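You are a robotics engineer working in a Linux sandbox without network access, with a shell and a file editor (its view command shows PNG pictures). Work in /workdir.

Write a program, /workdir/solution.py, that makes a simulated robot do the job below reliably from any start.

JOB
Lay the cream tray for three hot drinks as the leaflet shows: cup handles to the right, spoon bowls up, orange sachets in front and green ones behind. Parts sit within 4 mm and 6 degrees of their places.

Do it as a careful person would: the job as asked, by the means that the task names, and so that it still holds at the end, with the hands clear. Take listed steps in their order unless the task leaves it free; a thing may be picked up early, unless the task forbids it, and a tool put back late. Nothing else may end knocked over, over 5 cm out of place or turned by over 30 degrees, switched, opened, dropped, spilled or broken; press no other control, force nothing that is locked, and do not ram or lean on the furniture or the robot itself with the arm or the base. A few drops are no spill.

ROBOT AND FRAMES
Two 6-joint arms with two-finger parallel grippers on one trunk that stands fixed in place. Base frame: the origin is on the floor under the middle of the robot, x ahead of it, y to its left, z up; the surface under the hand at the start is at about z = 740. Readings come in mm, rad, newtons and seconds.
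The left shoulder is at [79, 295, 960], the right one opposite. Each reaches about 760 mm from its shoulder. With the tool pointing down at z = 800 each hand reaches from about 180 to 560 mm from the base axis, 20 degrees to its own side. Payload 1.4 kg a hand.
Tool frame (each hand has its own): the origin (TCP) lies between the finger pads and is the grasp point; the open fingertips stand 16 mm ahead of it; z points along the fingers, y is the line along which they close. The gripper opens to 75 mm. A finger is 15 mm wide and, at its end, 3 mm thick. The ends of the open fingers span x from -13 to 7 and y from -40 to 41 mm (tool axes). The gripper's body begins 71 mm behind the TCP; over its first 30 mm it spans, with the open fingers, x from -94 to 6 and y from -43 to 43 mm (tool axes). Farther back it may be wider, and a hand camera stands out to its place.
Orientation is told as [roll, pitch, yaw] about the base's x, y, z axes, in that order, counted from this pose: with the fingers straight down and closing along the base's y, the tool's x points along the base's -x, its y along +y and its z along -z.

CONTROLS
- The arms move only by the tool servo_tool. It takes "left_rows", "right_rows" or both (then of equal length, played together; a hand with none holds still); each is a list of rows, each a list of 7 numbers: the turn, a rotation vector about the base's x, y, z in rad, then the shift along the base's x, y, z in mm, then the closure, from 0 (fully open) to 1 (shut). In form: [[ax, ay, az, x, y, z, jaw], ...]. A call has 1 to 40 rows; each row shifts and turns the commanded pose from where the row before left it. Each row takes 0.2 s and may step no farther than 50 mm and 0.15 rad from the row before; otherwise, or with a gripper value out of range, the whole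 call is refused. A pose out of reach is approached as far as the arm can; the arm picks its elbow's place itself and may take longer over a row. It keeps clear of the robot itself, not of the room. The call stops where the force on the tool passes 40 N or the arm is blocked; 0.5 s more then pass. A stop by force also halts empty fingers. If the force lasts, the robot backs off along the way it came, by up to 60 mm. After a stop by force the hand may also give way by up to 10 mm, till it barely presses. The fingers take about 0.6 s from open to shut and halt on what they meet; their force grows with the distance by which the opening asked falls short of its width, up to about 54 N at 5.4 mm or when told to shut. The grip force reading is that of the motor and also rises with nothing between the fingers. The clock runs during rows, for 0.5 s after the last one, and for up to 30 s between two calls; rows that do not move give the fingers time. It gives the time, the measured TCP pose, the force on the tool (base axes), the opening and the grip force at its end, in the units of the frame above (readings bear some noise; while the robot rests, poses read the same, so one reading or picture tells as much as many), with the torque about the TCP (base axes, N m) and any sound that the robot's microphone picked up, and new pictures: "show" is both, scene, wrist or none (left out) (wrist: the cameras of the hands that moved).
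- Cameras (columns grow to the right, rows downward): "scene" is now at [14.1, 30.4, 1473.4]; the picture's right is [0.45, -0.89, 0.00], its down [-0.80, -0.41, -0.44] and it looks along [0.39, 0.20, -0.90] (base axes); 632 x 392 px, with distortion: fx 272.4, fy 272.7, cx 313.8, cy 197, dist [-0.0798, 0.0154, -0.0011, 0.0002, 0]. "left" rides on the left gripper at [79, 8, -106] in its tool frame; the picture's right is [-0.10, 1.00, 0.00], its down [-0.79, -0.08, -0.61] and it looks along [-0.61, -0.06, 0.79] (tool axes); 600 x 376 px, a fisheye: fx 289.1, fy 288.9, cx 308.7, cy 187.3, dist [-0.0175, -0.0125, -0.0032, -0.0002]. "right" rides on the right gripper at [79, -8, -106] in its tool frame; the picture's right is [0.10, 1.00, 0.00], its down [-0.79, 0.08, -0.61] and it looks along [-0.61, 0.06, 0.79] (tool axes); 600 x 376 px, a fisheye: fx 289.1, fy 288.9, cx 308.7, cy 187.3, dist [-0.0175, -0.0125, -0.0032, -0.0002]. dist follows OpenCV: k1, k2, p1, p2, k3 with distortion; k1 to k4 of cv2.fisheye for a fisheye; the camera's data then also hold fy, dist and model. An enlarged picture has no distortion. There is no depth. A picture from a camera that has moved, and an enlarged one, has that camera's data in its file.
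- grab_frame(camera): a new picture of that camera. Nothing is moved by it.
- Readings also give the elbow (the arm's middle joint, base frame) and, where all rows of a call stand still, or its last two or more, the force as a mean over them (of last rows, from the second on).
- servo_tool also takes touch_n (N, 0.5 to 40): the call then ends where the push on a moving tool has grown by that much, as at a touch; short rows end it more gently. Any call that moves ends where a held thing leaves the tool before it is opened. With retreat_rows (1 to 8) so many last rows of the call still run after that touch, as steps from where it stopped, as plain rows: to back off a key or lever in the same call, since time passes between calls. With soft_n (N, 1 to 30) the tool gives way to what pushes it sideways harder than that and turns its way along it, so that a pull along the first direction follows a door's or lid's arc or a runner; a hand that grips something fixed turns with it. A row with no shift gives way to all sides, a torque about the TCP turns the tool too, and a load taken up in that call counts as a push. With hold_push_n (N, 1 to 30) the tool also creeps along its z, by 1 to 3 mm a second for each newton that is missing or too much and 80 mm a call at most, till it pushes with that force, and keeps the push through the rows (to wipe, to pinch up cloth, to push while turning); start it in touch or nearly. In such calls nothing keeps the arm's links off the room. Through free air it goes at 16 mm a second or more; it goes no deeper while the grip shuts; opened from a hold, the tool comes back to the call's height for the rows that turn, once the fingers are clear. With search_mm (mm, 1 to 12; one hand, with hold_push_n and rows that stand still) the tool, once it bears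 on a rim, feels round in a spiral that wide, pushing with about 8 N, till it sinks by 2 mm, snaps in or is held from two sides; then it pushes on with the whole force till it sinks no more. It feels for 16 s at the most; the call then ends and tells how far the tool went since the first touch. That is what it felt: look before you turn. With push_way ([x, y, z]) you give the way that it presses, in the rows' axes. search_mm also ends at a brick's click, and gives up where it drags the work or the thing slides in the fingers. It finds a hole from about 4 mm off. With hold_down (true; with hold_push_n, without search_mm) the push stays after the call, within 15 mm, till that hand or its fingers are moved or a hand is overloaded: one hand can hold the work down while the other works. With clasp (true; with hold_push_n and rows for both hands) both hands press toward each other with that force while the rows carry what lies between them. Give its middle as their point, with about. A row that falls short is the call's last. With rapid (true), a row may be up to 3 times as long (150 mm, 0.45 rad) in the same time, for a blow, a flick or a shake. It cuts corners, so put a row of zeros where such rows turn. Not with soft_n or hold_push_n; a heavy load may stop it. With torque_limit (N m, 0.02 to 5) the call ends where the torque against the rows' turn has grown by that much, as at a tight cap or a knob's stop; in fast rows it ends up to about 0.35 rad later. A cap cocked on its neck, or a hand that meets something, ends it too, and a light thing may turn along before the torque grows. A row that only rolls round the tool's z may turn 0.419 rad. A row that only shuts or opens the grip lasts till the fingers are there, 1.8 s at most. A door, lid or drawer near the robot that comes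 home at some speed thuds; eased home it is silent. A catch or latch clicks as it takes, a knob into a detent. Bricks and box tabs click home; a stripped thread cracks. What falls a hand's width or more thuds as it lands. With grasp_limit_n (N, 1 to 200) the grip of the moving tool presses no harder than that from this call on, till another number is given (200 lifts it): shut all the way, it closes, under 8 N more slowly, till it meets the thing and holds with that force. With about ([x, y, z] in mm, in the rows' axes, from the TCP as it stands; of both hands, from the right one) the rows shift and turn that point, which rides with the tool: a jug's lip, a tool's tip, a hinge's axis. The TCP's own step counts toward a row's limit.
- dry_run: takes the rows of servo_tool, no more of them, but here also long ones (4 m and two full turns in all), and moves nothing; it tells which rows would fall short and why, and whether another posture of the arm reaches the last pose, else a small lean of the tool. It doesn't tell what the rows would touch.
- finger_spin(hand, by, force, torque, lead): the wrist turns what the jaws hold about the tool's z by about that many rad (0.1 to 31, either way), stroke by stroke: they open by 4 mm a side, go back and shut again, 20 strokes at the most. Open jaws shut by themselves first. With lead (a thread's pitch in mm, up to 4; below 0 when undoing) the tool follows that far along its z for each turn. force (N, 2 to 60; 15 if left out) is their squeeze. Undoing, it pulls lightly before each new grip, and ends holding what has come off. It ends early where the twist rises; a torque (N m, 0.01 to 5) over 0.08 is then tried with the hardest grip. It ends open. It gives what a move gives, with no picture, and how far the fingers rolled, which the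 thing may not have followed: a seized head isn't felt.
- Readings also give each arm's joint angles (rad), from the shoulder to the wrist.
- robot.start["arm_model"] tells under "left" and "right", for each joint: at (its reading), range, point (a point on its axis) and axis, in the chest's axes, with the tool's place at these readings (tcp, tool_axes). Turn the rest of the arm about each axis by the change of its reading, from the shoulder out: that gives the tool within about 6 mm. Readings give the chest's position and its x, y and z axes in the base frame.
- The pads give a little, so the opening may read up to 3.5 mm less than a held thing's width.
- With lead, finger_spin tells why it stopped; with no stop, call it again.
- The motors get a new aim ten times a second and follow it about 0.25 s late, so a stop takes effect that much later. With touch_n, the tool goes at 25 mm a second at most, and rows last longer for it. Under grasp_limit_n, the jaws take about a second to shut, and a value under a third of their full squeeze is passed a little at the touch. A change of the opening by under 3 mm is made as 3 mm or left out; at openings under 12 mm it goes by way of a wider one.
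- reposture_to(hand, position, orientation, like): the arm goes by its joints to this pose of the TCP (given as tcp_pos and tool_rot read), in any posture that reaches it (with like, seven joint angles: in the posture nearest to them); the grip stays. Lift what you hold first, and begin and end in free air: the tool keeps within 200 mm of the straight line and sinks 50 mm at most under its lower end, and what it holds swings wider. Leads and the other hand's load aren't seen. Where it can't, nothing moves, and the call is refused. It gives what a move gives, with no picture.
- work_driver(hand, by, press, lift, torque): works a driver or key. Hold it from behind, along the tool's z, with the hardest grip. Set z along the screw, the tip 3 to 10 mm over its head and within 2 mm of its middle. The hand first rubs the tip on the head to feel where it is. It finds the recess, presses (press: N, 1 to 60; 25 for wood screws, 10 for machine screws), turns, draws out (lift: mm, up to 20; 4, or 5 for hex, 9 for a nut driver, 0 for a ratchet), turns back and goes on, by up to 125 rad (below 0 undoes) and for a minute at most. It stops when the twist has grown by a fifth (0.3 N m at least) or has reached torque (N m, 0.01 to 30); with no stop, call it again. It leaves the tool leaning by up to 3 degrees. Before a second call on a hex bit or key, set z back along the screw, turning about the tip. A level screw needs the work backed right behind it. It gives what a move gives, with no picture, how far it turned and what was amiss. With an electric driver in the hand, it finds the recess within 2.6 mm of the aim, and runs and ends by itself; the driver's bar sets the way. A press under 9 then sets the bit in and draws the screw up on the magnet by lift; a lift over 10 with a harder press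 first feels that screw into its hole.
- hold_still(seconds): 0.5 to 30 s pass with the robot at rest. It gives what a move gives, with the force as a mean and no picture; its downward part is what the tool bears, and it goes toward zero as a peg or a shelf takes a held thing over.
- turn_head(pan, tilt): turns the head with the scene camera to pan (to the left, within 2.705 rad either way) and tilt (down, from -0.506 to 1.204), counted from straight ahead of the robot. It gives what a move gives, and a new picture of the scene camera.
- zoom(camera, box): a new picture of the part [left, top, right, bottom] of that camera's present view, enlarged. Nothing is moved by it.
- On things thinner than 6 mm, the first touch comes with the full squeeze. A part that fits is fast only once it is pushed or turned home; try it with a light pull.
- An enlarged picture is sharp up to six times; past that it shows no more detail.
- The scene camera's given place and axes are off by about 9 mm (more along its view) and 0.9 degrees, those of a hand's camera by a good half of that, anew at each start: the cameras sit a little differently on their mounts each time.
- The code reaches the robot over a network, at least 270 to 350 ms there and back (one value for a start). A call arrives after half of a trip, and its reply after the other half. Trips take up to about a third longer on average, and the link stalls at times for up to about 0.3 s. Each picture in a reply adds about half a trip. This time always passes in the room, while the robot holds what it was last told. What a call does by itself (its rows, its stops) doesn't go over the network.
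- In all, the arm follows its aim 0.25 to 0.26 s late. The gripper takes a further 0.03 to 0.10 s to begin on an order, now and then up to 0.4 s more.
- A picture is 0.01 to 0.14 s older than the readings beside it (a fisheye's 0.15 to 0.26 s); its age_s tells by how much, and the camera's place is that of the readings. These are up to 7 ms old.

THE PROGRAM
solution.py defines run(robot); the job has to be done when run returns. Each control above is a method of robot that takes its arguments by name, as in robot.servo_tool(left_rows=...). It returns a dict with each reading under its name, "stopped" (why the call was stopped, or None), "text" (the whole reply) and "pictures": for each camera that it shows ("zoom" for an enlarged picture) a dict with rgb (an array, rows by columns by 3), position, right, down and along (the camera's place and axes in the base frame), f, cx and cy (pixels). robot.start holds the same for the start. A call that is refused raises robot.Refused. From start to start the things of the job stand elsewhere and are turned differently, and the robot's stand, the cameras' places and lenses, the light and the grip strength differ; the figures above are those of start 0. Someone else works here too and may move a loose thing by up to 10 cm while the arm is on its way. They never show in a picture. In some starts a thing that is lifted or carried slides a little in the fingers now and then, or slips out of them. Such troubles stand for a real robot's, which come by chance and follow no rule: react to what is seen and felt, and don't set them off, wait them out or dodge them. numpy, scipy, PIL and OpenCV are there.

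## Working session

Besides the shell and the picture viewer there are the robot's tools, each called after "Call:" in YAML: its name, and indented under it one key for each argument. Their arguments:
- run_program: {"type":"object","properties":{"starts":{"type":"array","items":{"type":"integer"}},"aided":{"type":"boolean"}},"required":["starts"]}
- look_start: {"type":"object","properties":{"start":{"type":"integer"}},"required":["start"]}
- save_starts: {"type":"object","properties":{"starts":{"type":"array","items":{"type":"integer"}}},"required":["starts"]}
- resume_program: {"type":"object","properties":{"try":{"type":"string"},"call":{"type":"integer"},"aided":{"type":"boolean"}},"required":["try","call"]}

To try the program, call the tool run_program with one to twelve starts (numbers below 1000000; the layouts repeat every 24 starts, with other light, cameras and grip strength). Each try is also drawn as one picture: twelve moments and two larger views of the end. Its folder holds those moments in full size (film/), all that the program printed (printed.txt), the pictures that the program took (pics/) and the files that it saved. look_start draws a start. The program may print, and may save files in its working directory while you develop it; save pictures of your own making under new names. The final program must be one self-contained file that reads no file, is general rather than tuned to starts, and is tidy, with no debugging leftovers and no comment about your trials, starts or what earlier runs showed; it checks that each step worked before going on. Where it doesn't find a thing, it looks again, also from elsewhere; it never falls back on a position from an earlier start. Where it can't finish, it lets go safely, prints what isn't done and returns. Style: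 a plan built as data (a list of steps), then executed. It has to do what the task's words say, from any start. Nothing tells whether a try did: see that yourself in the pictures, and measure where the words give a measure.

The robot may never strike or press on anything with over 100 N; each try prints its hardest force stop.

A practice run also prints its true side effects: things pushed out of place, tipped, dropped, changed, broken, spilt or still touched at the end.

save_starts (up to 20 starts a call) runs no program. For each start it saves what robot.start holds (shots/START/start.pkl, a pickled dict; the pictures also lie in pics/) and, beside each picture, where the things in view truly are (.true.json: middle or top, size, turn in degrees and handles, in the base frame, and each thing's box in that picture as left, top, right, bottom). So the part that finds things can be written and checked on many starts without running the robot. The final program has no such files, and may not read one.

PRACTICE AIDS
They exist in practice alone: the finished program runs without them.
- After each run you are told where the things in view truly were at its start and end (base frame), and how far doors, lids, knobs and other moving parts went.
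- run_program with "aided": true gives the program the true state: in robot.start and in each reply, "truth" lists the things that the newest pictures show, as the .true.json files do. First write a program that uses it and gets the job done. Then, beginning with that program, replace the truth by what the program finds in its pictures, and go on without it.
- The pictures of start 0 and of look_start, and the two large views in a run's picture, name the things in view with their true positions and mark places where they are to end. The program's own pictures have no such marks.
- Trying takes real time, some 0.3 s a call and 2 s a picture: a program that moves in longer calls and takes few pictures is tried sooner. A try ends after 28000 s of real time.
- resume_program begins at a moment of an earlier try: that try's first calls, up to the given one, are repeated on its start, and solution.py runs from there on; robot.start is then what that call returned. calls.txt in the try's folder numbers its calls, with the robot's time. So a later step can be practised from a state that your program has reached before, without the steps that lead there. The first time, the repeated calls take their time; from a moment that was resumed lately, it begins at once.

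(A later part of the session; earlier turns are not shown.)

```bash
cd /workdir; cat src/e_world.py
```

```text
# ------------------------------------------------------------------ what the robot knows of its table

WORK_AREA = np.array([[180.0, -580.0], [820.0, 880.0]])
ROBOT_PLATE = block(0, 0, 172, 432, 800, 863)
HEAD_POSE = {"pan": 0.3, "tilt": 1.0}
HEAD_CAMERA_SPREAD = (9, 9, 12, 1, 1, 1)
STEADY = (1e-3,) * 6
FOUND, FOUND_LEVEL = (10, 10, 4, 8, 8, 8), (8, 8, 0.3, 0.1, 0.1, 5)
TRAY_DRIFT = (0.5, 0.5, 1e-3, 1e-3, 1e-3, 0.15)
SEEN_FROM_AFAR = (2.5, 2.5, 2.0, 1.0, 1.0, 2.0)
SLIDING = np.array([1, 0, 1, 0, 1, 0])      # the ways in which a thing can slide between the fingers
SEEN_WELL, BORNE_OUT = 25, 0.5
CREAM = np.array([1.0, 0.98, 0.88])


def spread(deviations):
    return np.diag(np.square(deviations, dtype=float))


@dataclass(eq=False)
class Thing:
    """A thing whose pose is kept in the frame of its support, so that it moves along with that."""
    name: str
    shape: Shape
    colour: int = ANY
    local: np.ndarray = None
    covariance: np.ndarray = None
    support: "Thing" = None

    @property
    def frame(self):
        return self.support.pose if self.support else np.eye(4)

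    @property
    def pose(self):
        return self.frame @ self.local

    @pose.setter
    def pose(self, T):
        self.local = inverse(self.frame) @ T

    @property
    def level(self):
        return self.support.level + 1 if self.support else 0

    @property
    def solids(self):
        return [solid.moved(self.pose) for solid in self.shape.solids]

    @property
    def middle(self):
        return apply(self.pose, self.shape.middle)

    def put(self, T, deviations, support=None):
        self.support, self.covariance = support, spread(deviations)
        self.pose = T

    def seen(self, T, covariance, doubt=STEADY):
        """Take in a fitted pose."""
        self.pose, self.covariance = T, covariance + spread(self.shape.drift) + spread(doubt)
        if not self.shape.flat and tilt_of(T) < 3.0:
            self.pose = upright(*self.middle - self.shape.middle, yaw_of(T))
            keep = np.array([1, 1, 1, 0.3, 0.3, 1])
            self.covariance = self.covariance * np.outer(keep, keep)


class World:
    """The things on the table, placed in the frame of the head camera, and the ways to look at them."""

    def __init__(self, robot, arms):
        self.robot, self.arms, self.things = robot, arms, []
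        self.scene = self.tray = None
        self.whites = {}

    def solids(self, but=()):
        return [ROBOT_PLATE] + [solid for thing in self.things if thing not in but for solid in thing.solids]

    def hidden(self, view, points, thing=None):
        """Which of the points lie behind another thing or behind the robot."""
        eye = view.pose[:3, 3]
        hidden = np.zeros(len(points), bool)
        for solid in self.solids(but=[thing]):
            hidden |= solid.hides(points, eye, 0.3)
        ranges = np.linalg.norm(points - eye, axis=1, keepdims=True)
        for arm in self.arms:
            own = arm is view.arm
            balls = arm.spheres(view.pose @ inverse(arm.mount) if own else None)
            centres, radii = balls[:, :3] - eye, balls[:, 3] + (1.0 if own else 2.0)
            distances = np.linalg.norm(centres, axis=1)
            ahead = (points - eye) / ranges @ centres.T
            crossed = (distances ** 2 - ahead ** 2 < radii ** 2) & (ahead > 0) & (ahead < ranges + radii)
            hidden |= crossed[:, distances > radii + 15].any(1)
        return hidden

    def outline(self, view, thing):
        edges = thing.shape.edges(apply(inverse(thing.pose), view.pose[:3, 3]), thing.colour)
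        edges = edges[view.shows(view.pixels(apply(thing.pose, edges.at)))]
        return edges[~self.hidden(view, apply(thing.pose, edges.at), thing)]

    def fit(self, views, things, reaches, landmarks=(), camera=spread(STEADY), start=None):
        """Fit the first view's camera, with this covariance, and the things to the pictures; landmarks stay put.

        A thing in the hand that took the first view moves with the camera, and within the fingers.
        """
        eye, origin, arm = views[0], views[0].pose, views[0].arm
        poses, frames = [thing.pose for thing in things], [inverse(thing.frame) for thing in things]

        def assume(x):
            eye.pose = nudged(origin, x[:6])
            for thing, T, frame, delta in zip(things, poses, frames, x[6:].reshape(-1, 6)):
                if arm and thing is arm.held:
                    thing.local = eye.pose @ inverse(arm.mount) @ nudged(np.eye(4), delta) @ arm.first_grip
                else:
                    thing.local = frame @ nudged(T, delta)
        prior = block_diag(camera, *[thing.covariance for thing in things])
        start = None if start is None else np.pad(start, (0, len(prior) - len(start)))
        return fit_edges(list(product(views, [*things, *landmarks])), self.outline, assume, prior, reaches, start)

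    def refit(self, views, thing, reaches=WIDE):
        """Fit one thing and return the fit's support; if that is poor or little is in view, leave the thing as it was."""
        before = thing.pose
        fit = self.fit(views, [thing], reaches)
        if fit.seen(thing) < SEEN_WELL:
            thing.pose = before
            return None
        if fit.support(thing) < BORNE_OUT:
            thing.pose = before
        else:
            thing.seen(thing.pose, fit.covariance[6:, 6:])
        return fit.support(thing)

    def balance(self, view):
        """Learn from the tray's cream floor how white looks to this camera."""
        points = apply(self.tray.pose, [(x, y, TRAY.FLOOR) for x in range(-105, 20, 15) for y in range(-180, 181, 15)])
        points = points[view.shows(view.pixels(points)) & ~self.hidden(view, points, self.tray)]
        if len(points) > 20:
            self.whites[view.arm] = np.median(view.sample(view.pixels(points)), axis=0) / CREAM

    def colours(self, view, pixels):
        return view.sample(pixels) / self.whites.get(view.arm, 200.0)

    def colour_seen(self, view, thing):
        """How much of what lies just within the thing's outline has its colour."""
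        edges = self.outline(view, thing)
        edges = edges[edges.kind == thing.colour].moved(thing.pose)
        if thing.colour == ANY or len(edges) < 5:
            return 1.0
        uv, normal = edge_pixels(view, edges)
        scale = view.focal[0] / norm(thing.middle - view.pose[:3, 3])
        return colour_share(self.colours(view, uv - normal * max(1.8 * scale, 1.5)), thing.colour)

    def zoom(self, point, radius):
        """An enlarged picture of the head camera round a point."""
        scene = self.scene
        middle = scene.pixels(point)
        half = min(radius / norm(point - scene.pose[:3, 3]) * scene.focal[0], scene.height / 2)
        middle = np.clip(middle, half, np.array([scene.width, scene.height]) - half)
        box = [float(v) for v in (*middle - half, *middle + half)]
        return View(self.robot.zoom(camera="scene", box=box)["pictures"]["zoom"], scene.pose)

    def close_up(self, thing):
        return self.zoom(thing.middle, max(1.15 * thing.shape.radius, 165))

    def overview(self):
        return [self.zoom(np.array([400.0, y, MAT]), 440) for y in (480, -150)]

    def open_ground(self, view, thing):
        """A picture that is 1 where nothing that is known stands in the way."""
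        v, u = np.mgrid[:view.height:6, :view.width:6]
        rays = view.rays(np.c_[u.ravel(), v.ravel()]) @ view.pose[:3, :3].T
        points = view.pose[:3, 3] + rays * (MAT + 22 - view.pose[2, 3]) / np.minimum(rays[:, 2:], -0.05)
        free = ~self.hidden(view, points, thing).reshape(v.shape)
        return cv2.resize(free.astype(np.float32), (view.width, view.height))

    def sightings(self, view, thing, area, rests):
        """Poses within the area at which the thing's outline would suit the picture, with their merits."""
        shape, ground, found = thing.shape, self.open_ground(view, thing), []
        distance = norm(view.pose[:3, 3] - [*np.mean(area, axis=0), MAT])
        step, cell = 4.0, 4.0 * np.clip(distance // 16, 12, 50)
        axis = np.arange(-cell / 2 - step, cell / 2 + step + 0.1, step)
        shifts = np.stack(np.meshgrid(axis, axis, [0]), -1).reshape(-1, 3)
        blur = round(float(np.clip(2.0 * view.focal[0] / distance, 1.2, 3.0)), 1)
        for x, y in product(*[np.arange(low + cell / 2, high + cell / 2, cell) for low, high in area.T]):
            if view.shows(view.pixels(shifts[::7] + [x, y, MAT])).mean() < 0.2:
                continue
            for rest in rests:
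                T = shift(x, y, MAT) @ rest
                edges = shape.body(apply(inverse(T), view.pose[:3, 3]), thing.colour).thinned(shape.samples).moved(T)
                uv = view.pixels(edges.at[:, None] + shifts)
                shown = view.sample(uv, ground) * view.shows(uv)
                normal = edge_pixels(view, edges)[1]
                merit = edge_merit(view, uv, normal, edges.kind, blur)
                merit = edges.weight @ (merit * shown) / np.maximum(edges.weight @ shown, 0.65 * edges.weight.sum())
                peaks = np.flatnonzero((maximum_filter(merit.reshape(len(axis), -1), 5).ravel() == merit) & (merit > 0.05))
                coloured = edges.kind == thing.colour
                if thing.colour != ANY and coloured.any() and len(peaks):
                    within = (uv[:, peaks] - 2 * blur * normal[:, None])[coloured].swapaxes(0, 1)
                    merit[peaks] *= 0.2 + np.minimum(colour_share(self.colours(view, within), thing.colour), 0.6)
                found += [(merit[i], view, pose(shifts[i]) @ T) for i in peaks]
        return found

    def face(self, view, thing):
        """Turn a round thing so that its handle or its tubes suit the picture."""
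        trials = []
        for yaw in np.arange(0, thing.shape.period, 4.0):
            T = thing.pose @ turn(Z, yaw)
            marks = thing.shape.marks(apply(inverse(T), view.pose[:3, 3]), thing.colour)
            if marks is None:
                return
            if len(marks):
                uv, normal = edge_pixels(view, marks.moved(T))
                merit = edge_merit(view, uv[:, None], normal, marks.kind, 1.2)[:, 0] * view.shows(uv)
                trials.append((merit.sum() / (len(marks) + 10), yaw))
        if trials:
            thing.pose = thing.pose @ turn(Z, max(trials)[1])

    def pin_down(self, view, thing):
        """Fit a thing whose pose is known only roughly, from several beginnings. Returns how good the best fit is."""
        rough, best = thing.pose, (0.0, thing.pose, thing.covariance)
        doubt = spread(FOUND if thing.shape.tips else FOUND_LEVEL)
        beginnings = [(0, 0, 0, 0, 0), (4, 0, 0, 0, 0), (-4, 0, 0, 0, 0), (0, 4, 0, 0, 0), (0, -4, 0, 0, 0)]
        if thing.shape.tips:
            beginnings += [(0, 0, 0, 11, 0), (0, 0, 0, -11, 0), (0, 0, 0, 0, 11), (0, 0, 0, 0, -11)]
        for delta in beginnings:
            thing.pose, thing.covariance = rough, doubt
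            start = nudged(pose(thing.middle), [*delta, 0]) @ inverse(pose(thing.middle)) @ rough
            self.fit([view], [thing], WIDE[:3], start=np.r_[np.zeros(6), difference(start, rough)])
            self.face(view, thing)
            fit = self.fit([view], [thing], WIDE[1:])
            merit = fit.support(thing) * min(1, fit.seen(thing) / SEEN_WELL, 2.5 * self.colour_seen(view, thing))
            if merit > best[0]:
                best = merit, thing.pose, fit.covariance[6:, 6:]
            if merit > 0.85:
                break
        thing.pose, thing.covariance = best[1:]
        return best[0]

    def candidates(self, thing, views, area, rests):
        """The few likeliest poses of the thing, each with the view that shows it."""
        others, chosen = self.solids(but=[thing]), []
        found = sorted((s for view in views for s in self.sightings(view, thing, area, rests)), key=lambda s: -s[0])
        for merit, view, T in found:
            core = apply(T, thing.shape.middle)
            if len(chosen) == 4 or merit < 0.6 * found[0][0] and chosen:
                break
            if all(solid.distance(core) > 0 for solid in others) and all(norm(core - c) > 25 for c, _, _ in chosen):
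                chosen.append((core, view, T))
        return [candidate[1:] for candidate in chosen]

    def search(self, thing, views, area=WORK_AREA):
        """Look for the thing all over the area. Returns whether it was found."""
        best = BORNE_OUT, thing.local, thing.covariance
        for view, T in (c for rests in thing.shape.rests for c in self.candidates(thing, views, area, rests)):
            thing.pose = T
            quality = self.pin_down(view if view.arm else self.close_up(thing), thing)
            note("sighting", thing.name, T[:3, 3], 0, round(quality, 2))
            best = max(best, (quality, thing.local, thing.covariance), key=lambda b: b[0])
            if quality > 0.7:
                break
        thing.local, thing.covariance = best[1:]
        if best[0] > BORNE_OUT:
            thing.put(thing.pose, STEADY)
            thing.seen(thing.pose, best[2], SEEN_FROM_AFAR if thing.shape.tips else np.multiply(SEEN_FROM_AFAR, [1, 1, 1, .1, .1, .3]))
            self.things += [thing] * (thing not in self.things)
        return best[0] > BORNE_OUT

    def find_tray(self):
        """Find the tray, and by it the true pose of the head camera."""
        self.scene = View(self.robot.turn_head(**HEAD_POSE)["pictures"]["scene"])
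        tray, views = Thing("tray", TRAY), self.overview()
        for _, T in (c for rests in TRAY.rests for c in self.candidates(tray, views, WORK_AREA, rests)):
            tray.put(T, (30, 30, 0.1, 0.02, 0.02, 4))
            view = self.close_up(tray)
            fit = self.fit([view], [tray], VERY_WIDE + WIDE, camera=spread(HEAD_CAMERA_SPREAD))
            if fit.support(tray) > 0.6:
                self.scene.pose, self.tray = view.pose, tray
                tray.covariance = spread(TRAY_DRIFT)
                self.things.append(tray)
                self.balance(view)
                return
        raise Trouble("the tray is not in view")

    def add(self, name, shape, support, local):
        thing = Thing(name, shape, ANY, local, spread((1.5, 1.5, 0.2, 0.5, 1.5, 1.5)), support)
        self.things.append(thing)
        return thing

    def find_sachets(self, box):
        """Read the colour that stands in each slot of the supply box."""
        box.shape = BOX
        sachets = [self.add("sachet", SACHET, box, shift(x, y, BOX.FLOOR)) for x, y in slot_places(0, 0)]
        view = self.close_up(box)
        band = np.array([(-3, y, z) for y in np.linspace(-25, 25, 11) for z in (72, 75, 78)])
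        for sachet in sachets:
            seen = self.colours(view, view.pixels(apply(sachet.pose, band)))
            colour = max(("orange", "purple", "green"), key=lambda name: colour_share(seen, COLOURS[name]))
            sachet.name, sachet.colour = colour + " sachet", COLOURS[colour]
            note(colour, colour_share(seen, sachet.colour))
        fit = self.fit([view], [box, *sachets], WIDE[1:])
        return [fit.support(sachet) for sachet in sachets]

    def find_spoons(self, stand):
        spoons = [self.add("spoon", SPOON, stand, shift(x, 0, STAND.FLOOR)) for x in STAND.HOLES]
        fit = self.fit([self.close_up(stand)], [stand, *spoons], WIDE[1:])
        return [fit.support(spoon) for spoon in spoons]

    def hand_view(self, arm):
        picture = arm.play_rows([], show="wrist")["pictures"][arm.name]
        return View(picture, arm.tool @ arm.mount, arm)

    def look_at_fingers(self, view):
        """Learn how the camera sits on the hand."""
        arm = view.arm
        fingers, mount = Thing("fingers", Fingers(arm.width), local=np.eye(4)), arm.mount
        edges, view.pose = fingers.shape.body(None, ANY), mount

        def assume(x):
            view.pose = nudged(mount, x)
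        start = np.r_[mount[:3, :2] @ best_shift(view, edges, 30) * -0.42, 0, 0, 0]
        fit = fit_edges([(view, fingers)], lambda *_: edges, assume, arm.covariance[MOUNT, MOUNT], WIDE, start)
        note("fingers", fit.x, fit.support(fingers))
        if fit.support(fingers) > BORNE_OUT:
            arm.learn(np.eye(len(arm.errors))[MOUNT], fit.x, fit.covariance)
        view.pose = arm.tool @ arm.mount

    def look(self, arm, things=(), helpers=(), extra=(), view=None):
        """Fit the hand, these things and what it holds to a picture of its camera and any of the head's.

        Helpers are fitted too but need not show. Returns the things that the pictures do not bear out; unless there
        are none, nothing is learnt.
        """
        view, tray = view or self.hand_view(arm), self.tray
        things = [*things, *([arm.held] if arm.held else [])]
        loose = [*things, *helpers, tray]
        camera, jacobian = arm.camera_belief()
        doubt = jacobian @ arm.covariance @ jacobian.T
        before, attempts = [(thing.local, thing.covariance) for thing in loose], []
        for boldly in (False, True):
            view.pose, start = camera, np.zeros(6 + 6 * len(loose))
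            tray.covariance = spread(TRAY_DRIFT if extra else STEADY)
            if arm.held:
                arm.held.covariance = spread(arm.held.shape.play)
                start[6 * len(things):6 * len(things) + 6] = difference(arm.grip @ inverse(arm.first_grip), np.eye(4))
            if boldly:
                self.guess_shifts([view, *extra], things, start)
            fit = self.fit([view, *extra], loose, VERY_WIDE if boldly else WIDE, camera=doubt, start=start)
            supports = {thing: fit.support(thing) for thing in (*things, tray) if fit.seen(thing) >= (80 if thing is tray else 10)}
            known = list(supports.values()) or [0]
            attempts.append((np.mean(known) - 0.05 * boldly, fit, supports, view.pose, [thing.pose for thing in loose]))
            for thing, state in zip(loose, before):
                thing.local, thing.covariance = state
            if min(known) > 0.65:
                break
        _, fit, supports, view.pose, poses = max(attempts, key=lambda attempt: attempt[0])
        note("look", arm, fit, things, len(attempts))
        record(self, view, extra, loose, poses)
        missed = [thing for thing, support in supports.items() if support < 0.42]
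        if missed:
            return missed
        for i, (thing, T) in sorted(enumerate(zip(loose, poses), 1), key=lambda entry: entry[1][0].level):
            part = slice(6 * i, 6 * i + 6)
            if thing is arm.held:
                arm.grip = arm.mount @ inverse(view.pose) @ T
                if extra or norm(fit.x[part] / thing.shape.play) > 3:
                    arm.first_grip = nudged(np.eye(4), fit.x[part] * (SLIDING if thing.shape.flat else 1)) @ arm.first_grip
            elif thing in supports or fit.support(thing) > BORNE_OUT:
                thing.seen(T, fit.covariance[part, part])
        arm.learn(jacobian, fit.x[:6], fit.covariance[:6, :6])
        return []

    def guess_shifts(self, views, things, start):
        """Where a fit from the believed poses fails, begin it from the best shift of each outline in the pictures."""
        arm = views[0].arm
        for i, thing in enumerate([self.tray, *things]):
            view, edges = max(((view, self.outline(view, thing)) for view in views[:None if i else 1]), key=lambda v: len(v[1]))
            if len(edges) < (10 if i else 80) or thing.support in things:
                continue
            edges = edges.moved(thing.pose)
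            middle = view.pixels(edges.at).mean(0)
            seen, expected = view.rays([middle + best_shift(view, edges, 22 if i else 40), middle]) @ view.pose[:3, :3].T
            distance = norm(edges.at.mean(0) - view.pose[:3, 3])
            if i == 0:
                start[3:6] = np.cross(seen, expected) / DEG
            elif thing is arm.held:
                start[6 * i:6 * i + 3] += distance * (seen - expected) @ arm.tool[:3, :3] * SLIDING[:3]
                thing.covariance = spread(thing.shape.play * (1 + 3 * SLIDING if thing.shape.flat else np.full(6, 3)))
            else:
                start[6 * i:6 * i + 3] = distance * (rotvec_matrix(start[3:6] * DEG * (view is views[0])) @ seen - expected)
                thing.covariance = thing.covariance + spread((6, 6, 2, 3, 3, 4) if thing.shape.tips else (6, 6, 0, 0, 0, 2))
```

```bash
cd /workdir; sed -n 72,155p src/d_shapes.py
```

```text
def segment(a, b, out, kind, weight=1.0, count=8):
    a, b = np.asarray(a, float), np.asarray(b, float)
    return Edges.of(a + ((np.arange(count) + 0.5) / count)[:, None] * (b - a), unit(b - a), out, kind, weight)


def rectangle(centre, half, z):
    """The four sides of a level rectangle: both ends, the outward direction and the half length."""
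    for out, along, a, b in ((X, Y, *half), (-X, Y, *half), (Y, X, *half[::-1]), (-Y, X, *half[::-1])):
        middle = np.array([*centre, z]) + out * a
        yield middle - along * b, middle + along * b, out, b


def turned_outline(profile, eye, kind, count=48):
    """The silhouette of a convex turned body, whose profile (radius, z) runs from bottom to top."""
    profile = np.array(profile, float)
    slopes = [(0, -1)] + [unit([dz, -dr]) for dr, dz in np.diff(profile, axis=0)] + [(0, 1)]
    parts = []
    for (radius, z), below, above in zip(profile, slopes, slopes[1:]):
        at, along, radial = circle(radius, z, count)
        first, second = (n[0] * radial + n[1] * Z for n in (below, above))
        parts.append(Edges.of(at, along, unit(first + second), kind)[facing(eye, at, first) * facing(eye, at, second) < 0])
    for (r0, z0), (r1, z1) in zip(profile, profile[1:]):
        cosine = (r0 + (r1 - r0) / (z1 - z0) * (eye[2] - z0)) / max(norm(eye[:2]), 1e-6)
        for way in (1, -1) if abs(cosine) < 1 else ():
            angle = np.arctan2(eye[1], eye[0]) + way * np.arccos(cosine)
            out = np.array([np.cos(angle), np.sin(angle), 0])
            steps = int((z1 - z0) / 5 * np.sqrt(1 - unit(eye - z0 * Z)[2] ** 2)) + 1
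            parts.append(segment(r0 * out + z0 * Z, r1 * out + z1 * Z, out, kind, 1, steps))
    return Edges.join(parts)


def near_side(edges, eye):
    return edges[facing(eye, edges.at, unit(edges.at * [1, 1, 0])) > 0.1]


def band_outline(inner, outer, bottom, top, eye, kind, count=32):
    """The outer and inner silhouettes of a low ring."""
    parts = []
    for radius, way in ((outer, 1), (inner, -1)):
        at, along, radial = circle(radius, bottom, count)
        away = facing(eye, at, way * radial) < 0
        parts.append(Edges.of(at + np.outer(away, Z) * (top - bottom), along, way * radial, kind, np.where(away, 1, .5)))
    return Edges.join(parts)


def block_outline(half, bottom, top, eye, kind):
    """The top edges of a block, and the lower and upright ones of its silhouette."""
    parts = []
    for a, b, out, length in rectangle((0, 0), half, top):
        parts.append(segment(a, b, out, kind, 1, int(length / 5)))
        if facing(eye, a, out) > 0.1:
            parts.append(segment(a + (bottom - top) * Z, b + (bottom - top) * Z, out, kind, 0.3, int(length / 10)))
    for sx, sy in product((1, -1), repeat=2):
        corner = np.array([sx * half[0], sy * half[1], 0])
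        if facing(eye, corner, sx * X) * facing(eye, corner, sy * Y) < 0:
            parts.append(segment(corner, corner + top * Z, unit([sx, sy, 0]), kind, 1, 5))
    return Edges.join(parts)


def slot_places(x, y):
    """The six slots of a sachet rack, from the front to the back, left before right."""
    return [(x + 27.0 * row, y + 35.0 * column) for row in (-1, 0, 1) for column in (1, -1)]


def slot_edges(x, y, half, z, kind):
    return Edges.join([segment(a, b, -out, kind, 1, 7 if length > 20 else 2) for centre in slot_places(x, y)
                       for a, b, out, length in rectangle(centre, half, z)])


def pinch(azimuth, lean):
    """A tool that closes level. Its camera looks toward the azimuth, and its fingers lean that way."""
    return turn(Z, azimuth) @ turn(Y, -lean) @ DOWN


def tip_at(point, tool):
    """The tool, so turned, with the middle between its fingertips at the point."""
    return pose(point) @ tool @ shift(z=-FINGERTIP)


def rim_grasps(inner, outer, height, depth, flare, leans):
    """Grasps with one finger on each side of a round wall, which flares outward by so many degrees."""
    corners = np.array([(-46, 0, -31), (-15, 0, 3), (-5.5, 0, FINGERTIP), (6.5, 0, FINGERTIP), (6.5, 0, -31)])
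```

```bash
cd /workdir; cat src/f_plan.py
```

```text
# ------------------------------------------------------------------ choosing grasps and ways

PARKED = {"left": np.array([-1.7, .25, 1.55, 1.34, 1.57, 0]), "right": np.array([-1.2, .25, 1.55, 1.34, 1.57, 0])}
TRUNK = drum(70, 860, 1600, -20, 0)
HOVER, ROOMY = 24.0, 20.0


@dataclass(eq=False)
class Place:
    """Where a thing is to stand: on what, at which pose in that one's frame, and under how high a rim."""
    support: Thing
    pose: np.ndarray
    rim: float = 0.0
    lift: float = 35.0      # how far above it the thing is clear of all that stands round it
    period: float = 0.0     # the turn after which it is right again; 0 if any turn is

    def poses(self):
        return self.support.pose @ self.pose @ np.array([turn(Z, yaw) for yaw in np.arange(0, 360, self.period or 15.0)])

    def error(self, thing):
        """By how many mm and degrees the thing is off."""
        T = inverse(self.support.pose @ self.pose) @ thing.pose
        twist = abs(wrap(yaw_of(T), self.period)) if self.period else 0.0
        return norm(apply(T, thing.shape.middle) - thing.shape.middle), float(np.hypot(tilt_of(T), twist))

    def receive(self, thing):
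        """A thing that is let go here comes to stand at a known height, unless it hangs on the rim."""
        frame = self.support.pose @ self.pose
        T = inverse(frame) @ thing.pose
        if thing.shape.flat:
            thing.put(frame @ shift(z=-T[2, 3]) @ T, (1.5, 1.5, 0.3, 3, 3, 3), self.support)
        else:
            thing.put(thing.pose, (1.5, 1.5, 1.5, 2, 2, 2), self.support)

    def seat(self, thing):
        """A thing that is seen to stand flat here is at a known height."""
        frame = self.support.pose @ self.pose
        T = inverse(frame) @ thing.pose
        if not thing.shape.flat and tilt_of(T) < 3 and abs(T[2, 3]) < 2.5:
            thing.put(frame @ upright(*T[:2, 3], 0, yaw_of(T)), (0.5, 0.5, 0.1, 0.1, 0.1, 2), self.support)


@dataclass(eq=False)
class Move:
    """One arm takes a thing with this grasp, and the thing goes to the goal."""
    cost: float
    thing: Thing
    arm: Arm = None
    grasp: np.ndarray = None
    goal: Place = None

    def __lt__(self, other):
        return self.cost < other.cost


class Room:
    """The solids and spheres that a moving arm has to keep clear of."""

    def __init__(self, solids, spheres=np.zeros((0, 4)), floor=MAT):
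        self.solids, self.spheres, self.floor = solids, spheres, floor

    def clearance(self, spheres):
        """The least gap for each set of spheres (..., n, 4), up to ROOMY mm."""
        flat = spheres.reshape(-1, 4)
        centres, gaps = flat[:, :3], np.minimum(flat[:, 2] - flat[:, 3] - self.floor, ROOMY)
        lows, highs = (centres - flat[:, 3:]).T.copy(), (centres + flat[:, 3:]).T.copy()
        for solid in self.solids:
            reach, near = np.abs(solid.frame[:3, :3]) @ solid.half + ROOMY, slice(None)
            for axis, middle in enumerate(solid.frame[:3, 3]):
                within = (lows[axis, near] < middle + reach[axis]) & (highs[axis, near] > middle - reach[axis])
                near = near[within] if axis else np.flatnonzero(within)
            gaps[near] = np.minimum(gaps[near], solid.distance(centres[near]) - flat[near, 3])
        if len(self.spheres):
            gaps = np.minimum(gaps, (cdist(centres, self.spheres[:, :3]) - self.spheres[:, 3]).min(1) - flat[:, 3])
        return gaps.reshape(spheres.shape[:-1]).min(-1)


def padded_hand(arm, width):
    """The hand's spheres, grown by what is doubtful about their places: more, the farther from the fingertips."""
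    spheres = hand_spheres(width, arm.side)
    spheres[:, 3] += np.clip(-spheres[:, 2] / 25 - 0.5, 0, 4)
    return spheres


def padded_arm(arm, tools):
    return arm.chain.spheres(arm.chain.joints(tools))[..., 1:, :] + [0, 0, 0, 6]


def strain(q):
    """The cost of postures: it grows near the joints' limits and is endless beyond them."""
    slack = np.minimum(q - LIMITS[:, 0], LIMITS[:, 1] - q)
    cost = (np.maximum(1 - slack / [.3, .3, .5, .15, .6, .3], 0) ** 2).sum(-1)
    return np.where(slack.min(-1) > 0, 2.5 * cost, np.inf)


def crowding(gap):
    return np.where(gap > -1.5, (np.maximum(9 - gap, 0) / 3.2) ** 2 + 3 * np.maximum(2 - gap, 0) ** 2, np.inf)


def raised(tools, height):
    return shift(z=height) @ tools


def leaned(tools, pivots, degrees):
    return pose(pivots) @ turn(Y, -degrees) @ pose(-pivots) @ tools


def lifted(shape, tools, foot, height, early=False):
    """The tools that have lifted a thing off this point. They lean it once it is free, or early."""
    return raised(leaned(tools, foot, shape.lean * np.clip((height - (0 if early else 54)) / 30, 0, 1)), height)


def backed_off(shape, tools, distance, early=False):
    """The tools moved back out of a grasp: upward, as far as that lies in the plane of the fingers."""
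    closing = tools[..., :3, 1]
    way = unit(Z - closing * closing[..., 2:])
    way = unit(way - tools[..., :3, 2] * (np.abs(tools[..., 2, 2:3]) < 0.55) * 9)
    tips = apply(tools, FINGERTIP * Z)
    return pose(way * distance) @ leaned(tools, tips, early * shape.lean * np.clip(distance / shape.depth, 0, 1))


class Planner:
    def __init__(self, world):
        self.world = world

    def room(self, but, floor=MAT, arm=None):
        return Room([TRUNK, *self.world.solids(but)], *([arm.spheres()] if arm else []), floor=floor)

    def costs(self, arm, thing, tools, foot, lift, floor, rise):
        """The cost of taking or leaving the thing with these tool poses: for a straight lift, and one that leans early."""
        shape, flat, room = thing.shape, tools.reshape(-1, 4, 4), self.room([thing], floor)
        _, first, index = np.unique(np.round(flat.reshape(-1, 16) + 0.0013, 2), axis=0, return_index=True, return_inverse=True)
        flat = flat[first]
        costs = np.full((2, len(flat)), np.inf)
        for early in range(1 + bool(shape.lean)):
            holding = np.array([lifted(shape, flat, foot, share * lift, early) for share in (0, 0.3, 0.6, 1)])
            free = np.array([backed_off(shape, raised(flat, rise), shape.depth * share + hover, early)
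                             for share, hover in ((0, 0), (0.5, 0), (1, 0), (1, HOVER))])
            cost = strain(arm.angles(np.vstack([holding, free]))).max(0) + 2 * early
            cost += (np.arccos(np.clip(-flat[:, 2, 2], -1, 1)) / (35 * DEG)) ** 2
            usable = np.flatnonzero(cost < costs[0])
            if len(usable):
                gaps = [room.clearance(moved_spheres(holding[:, usable], padded_hand(arm, shape.width))),
                        room.clearance(moved_spheres(free[:, usable], padded_hand(arm, shape.gap))),
                        room.clearance(padded_arm(arm, holding[::3, usable]))]
                costs[early, usable] = cost[usable] + crowding(np.vstack(gaps).min(0))
        return costs[:, index.ravel()].reshape(2, *tools.shape[:-2])

    def taking(self, arm, thing, grasps):
        """Costs by the kind of lift and the grasp."""
        shape, T = thing.shape, thing.pose
        floor = min(MAT, apply(T, shape.skin)[:, 2].min() + 18 * np.sin(tilt_of(T) * DEG))
        return self.costs(arm, thing, T @ grasps, T[:3, 3], shape.lift, floor, 0.0)

    def leaving(self, arm, thing, place, grasps):
        """Costs by the kind of lift, the place's turn and the grasp."""
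        poses = place.poses()
        return self.costs(arm, thing, poses[:, None] @ grasps, poses[0, :3, 3], place.lift, MAT, thing.shape.rise)

    def route(self, thing, place, stations):
        """The next move: straight to the place if that goes well, else to a station."""
        arms, grasps, awkwardness = self.world.arms, thing.shape.grasps, thing.shape.awkwardness
        first = np.array([self.taking(arm, thing, grasps).min(0) + awkwardness for arm in arms])
        last = np.array([self.leaving(arm, thing, place, grasps).min((0, 1)) for arm in arms])

        def move(costs, goal, onward=0.0):
            arm, grasp = np.unravel_index(costs.argmin(), costs.shape)
            return Move(costs.min() + onward, thing, arms[arm], grasps[grasp], goal)
        moves = [move(first + last, place)]
        for station in stations if moves[0].cost > 9 else ():
            there = np.full((len(station.poses()), *first.shape), np.inf)
            for i, usable in enumerate(np.isfinite(np.minimum(first, last))):
                if usable.any():
                    there[:, i, usable] = self.leaving(arms[i], thing, station, grasps[usable]).min(0)
            for k, costs in enumerate(there):
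                goal = replace(station, pose=station.pose @ turn(Z, k * station.period), period=360) if station.period else station
                moves.append(move(first + costs, goal, 4 + (costs + last + awkwardness).min()))
        return min(moves)

    def handover(self, thing, lift, place):
        """The cost, giving arm and grasp of the best way to pass the thing from hand to hand."""
        grasps, options = thing.shape.grasps, []
        for giver, taker in (self.world.arms, self.world.arms[::-1]):
            first, second = self.taking(giver, thing, lift), self.leaving(taker, thing, place, grasps).min(0)
            for i in np.argsort(first)[:24]:
                if np.isfinite(first[i]):
                    pairs = first[i] + second + self.meeting(giver, grasps[i], taker, thing, second)
                    options += [(pairs[j], giver, taker, i, j) for j in np.argsort(pairs)[:2] if np.isfinite(pairs[j])]
        best = np.inf, None, None
        for cost, giver, taker, i, j in sorted(options, key=lambda option: option[0])[:10]:
            if cost < best[0]:
                cost += self.meeting_pose(giver, grasps[i], taker, grasps[j], thing)[0]
                best = min(best, (cost, giver, grasps[i]), key=lambda b: b[0])
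        return best

    def meeting(self, giver, grasp, taker, thing, costs):
        """The cost of each of the taker's grasps beside the giver's hand."""
        shape, usable = thing.shape, np.isfinite(costs)
        tools, result = shape.grasps[usable], np.full(len(costs), np.inf)
        if usable.any():
            room = Room([], moved_spheres(grasp, padded_hand(giver, shape.width + 6)), -np.inf)
            hands = moved_spheres(np.array([tools, tools @ shift(z=-25)]), padded_hand(taker, shape.width + 6))
            result[usable] = crowding(0.5 * room.clearance(hands).min(0) - 2)
        return result

    def meeting_pose(self, giver, first, taker, second, thing):
        """The cost and the pose of the thing in the air at which both hands hold it best."""
        turns = np.array([turn(Z, yaw) @ turn(Y, pitch) @ turn(X, roll) @ shift(z=-85)
                          for yaw in range(0, 360, 15) for pitch in (-30, 0, 30) for roll in range(-90, 91, 15)])
        spots = np.array([shift(x, y, z) for x in (330, 390) for y in (-70, 0, 70) for z in (MAT + 190, MAT + 240)])
        poses = (spots[:, None] @ turns).reshape(-1, 4, 4)
        cost = 1.5 * np.abs(unit(self.world.scene.pose[:3, 3] - poses[:, :3, 3]) * poses[:, :3, 0]).sum(1) * -1 + 1.5
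        for arm, grasp in product((giver, taker), (None,)):
            grasp = first if arm is giver else second
            for back in (0, 60):
                usable = np.isfinite(cost)
                cost[usable] += 0.5 * strain(arm.angles(poses[usable] @ grasp @ shift(z=-back)))
        room = self.room([thing])
        for i in np.argsort(cost)[:60]:
            if np.isfinite(cost[i]):
                tools = poses[i] @ first, poses[i] @ second
                arms = [padded_arm(arm, T) for arm, T in zip((giver, taker), tools)]
                hands = [moved_spheres(T, padded_hand(arm, 20)) for arm, T in zip((giver, taker), tools)]
                if (room.clearance(np.vstack(arms + hands)) >= ROOMY
                        and Room([], np.vstack([arms[0], hands[0]])).clearance(arms[1]) >= ROOMY
                        and Room([], hands[1]).clearance(arms[0]) >= ROOMY):
                    return cost[i], poses[i]
        return np.inf, None

    def way(self, arm, goal, margin=ROOMY):
        """Angles through which the arm can swing to these, clear of everything."""
        other = next(a for a in self.world.arms if a is not arm)
        room = self.room([arm.held], arm=other)
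        hand = padded_hand(arm, arm.width)
        if arm.held:
            hand = np.vstack([hand, np.pad(apply(arm.grip, arm.held.shape.skin), ((0, 0), (0, 1)))])
        hand[:, 3] += margin - ROOMY

        def clearance(q):
            tools = arm.tool_at(q)
            gap = np.minimum(room.clearance(moved_spheres(tools, hand)), room.clearance(padded_arm(arm, tools)))
            if arm.held and arm.held.shape.full:
                gap = np.where((tools @ arm.grip)[..., 2, 2] > np.cos(24 * DEG), gap, -np.inf)
            return gap, tools[..., :3, 3]

        nodes = np.array([arm.q, goal, *self.waypoints(arm, arm.q), *self.waypoints(arm, goal)])
        nodes = np.vstack([nodes[:2], nodes[2:][np.isfinite(strain(nodes[2:]))]])
        gaps, _ = clearance(nodes)
        keep = (gaps >= ROOMY) | (np.arange(len(nodes)) < 2)
        nodes, gaps = nodes[keep], gaps[keep]
        lengths = cdist(nodes * [1, 1, 1, .5, .5, .3], nodes * [1, 1, 1, .5, .5, .3]) + 0.25

        def passable(i, j):
            q = nodes[i] + np.linspace(0, 1, int(14 * lengths[i, j]) + 5)[:, None] * (nodes[j] - nodes[i])
            gap, at = clearance(q)
            ends = [gaps[k] - 2 + 0.12 * np.linalg.norm(at - at[end], axis=1) for k, end in ((i, 0), (j, -1))]
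            return (gap >= np.minimum(ROOMY - 2, np.minimum(*ends))).all()

        queue, reached = [(0.0, 0.0, [0])], set()
        while queue:
            _, length, path = heappop(queue)
            if path[-1] in reached or len(path) > 1 and not passable(*path[-2:]):
                continue
            if path[-1] == 1:
                return nodes[path[1:]]
            reached.add(path[-1])
            for j in set(range(len(nodes))) - reached:
                further = length + lengths[path[-1], j]
                heappush(queue, (further + (j != 1) * lengths[j, 1], further, path + [j]))
        raise Trouble(f"no free way for the {arm.name} arm")

    @staticmethod
    def waypoints(arm, q):
        """Postures above, behind and beside this one."""
        tool = arm.tool_at(q)
        out = unit((tool[:3, 3] - [60, 300 * arm.side, 0]) * [1, 1, 0])
        poses = [pose(up * Z - back * out) @ tool for up, back in
                 ((25, 0), (50, 0), (90, 0), (140, 0), (40, 30), (80, 50), (130, 70), (180, 120), (110, -60), (0, 50))]
        poses += [tool @ shift(z=-back) for back in (40, 90)]
        high = [np.r_[q[0] + swerve, shoulder, elbow, wrist, yaw, q[5]] for swerve in (-0.4, 0, 0.4)
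                for shoulder, elbow, wrist, yaw in ((.25, 1.55, 1.34, 1.57), (.45, 1.25, 1.3, 1.57), (.1, 1.6, .9, q[4]))]
        return [*arm.angles(np.array(poses)), *high]
```

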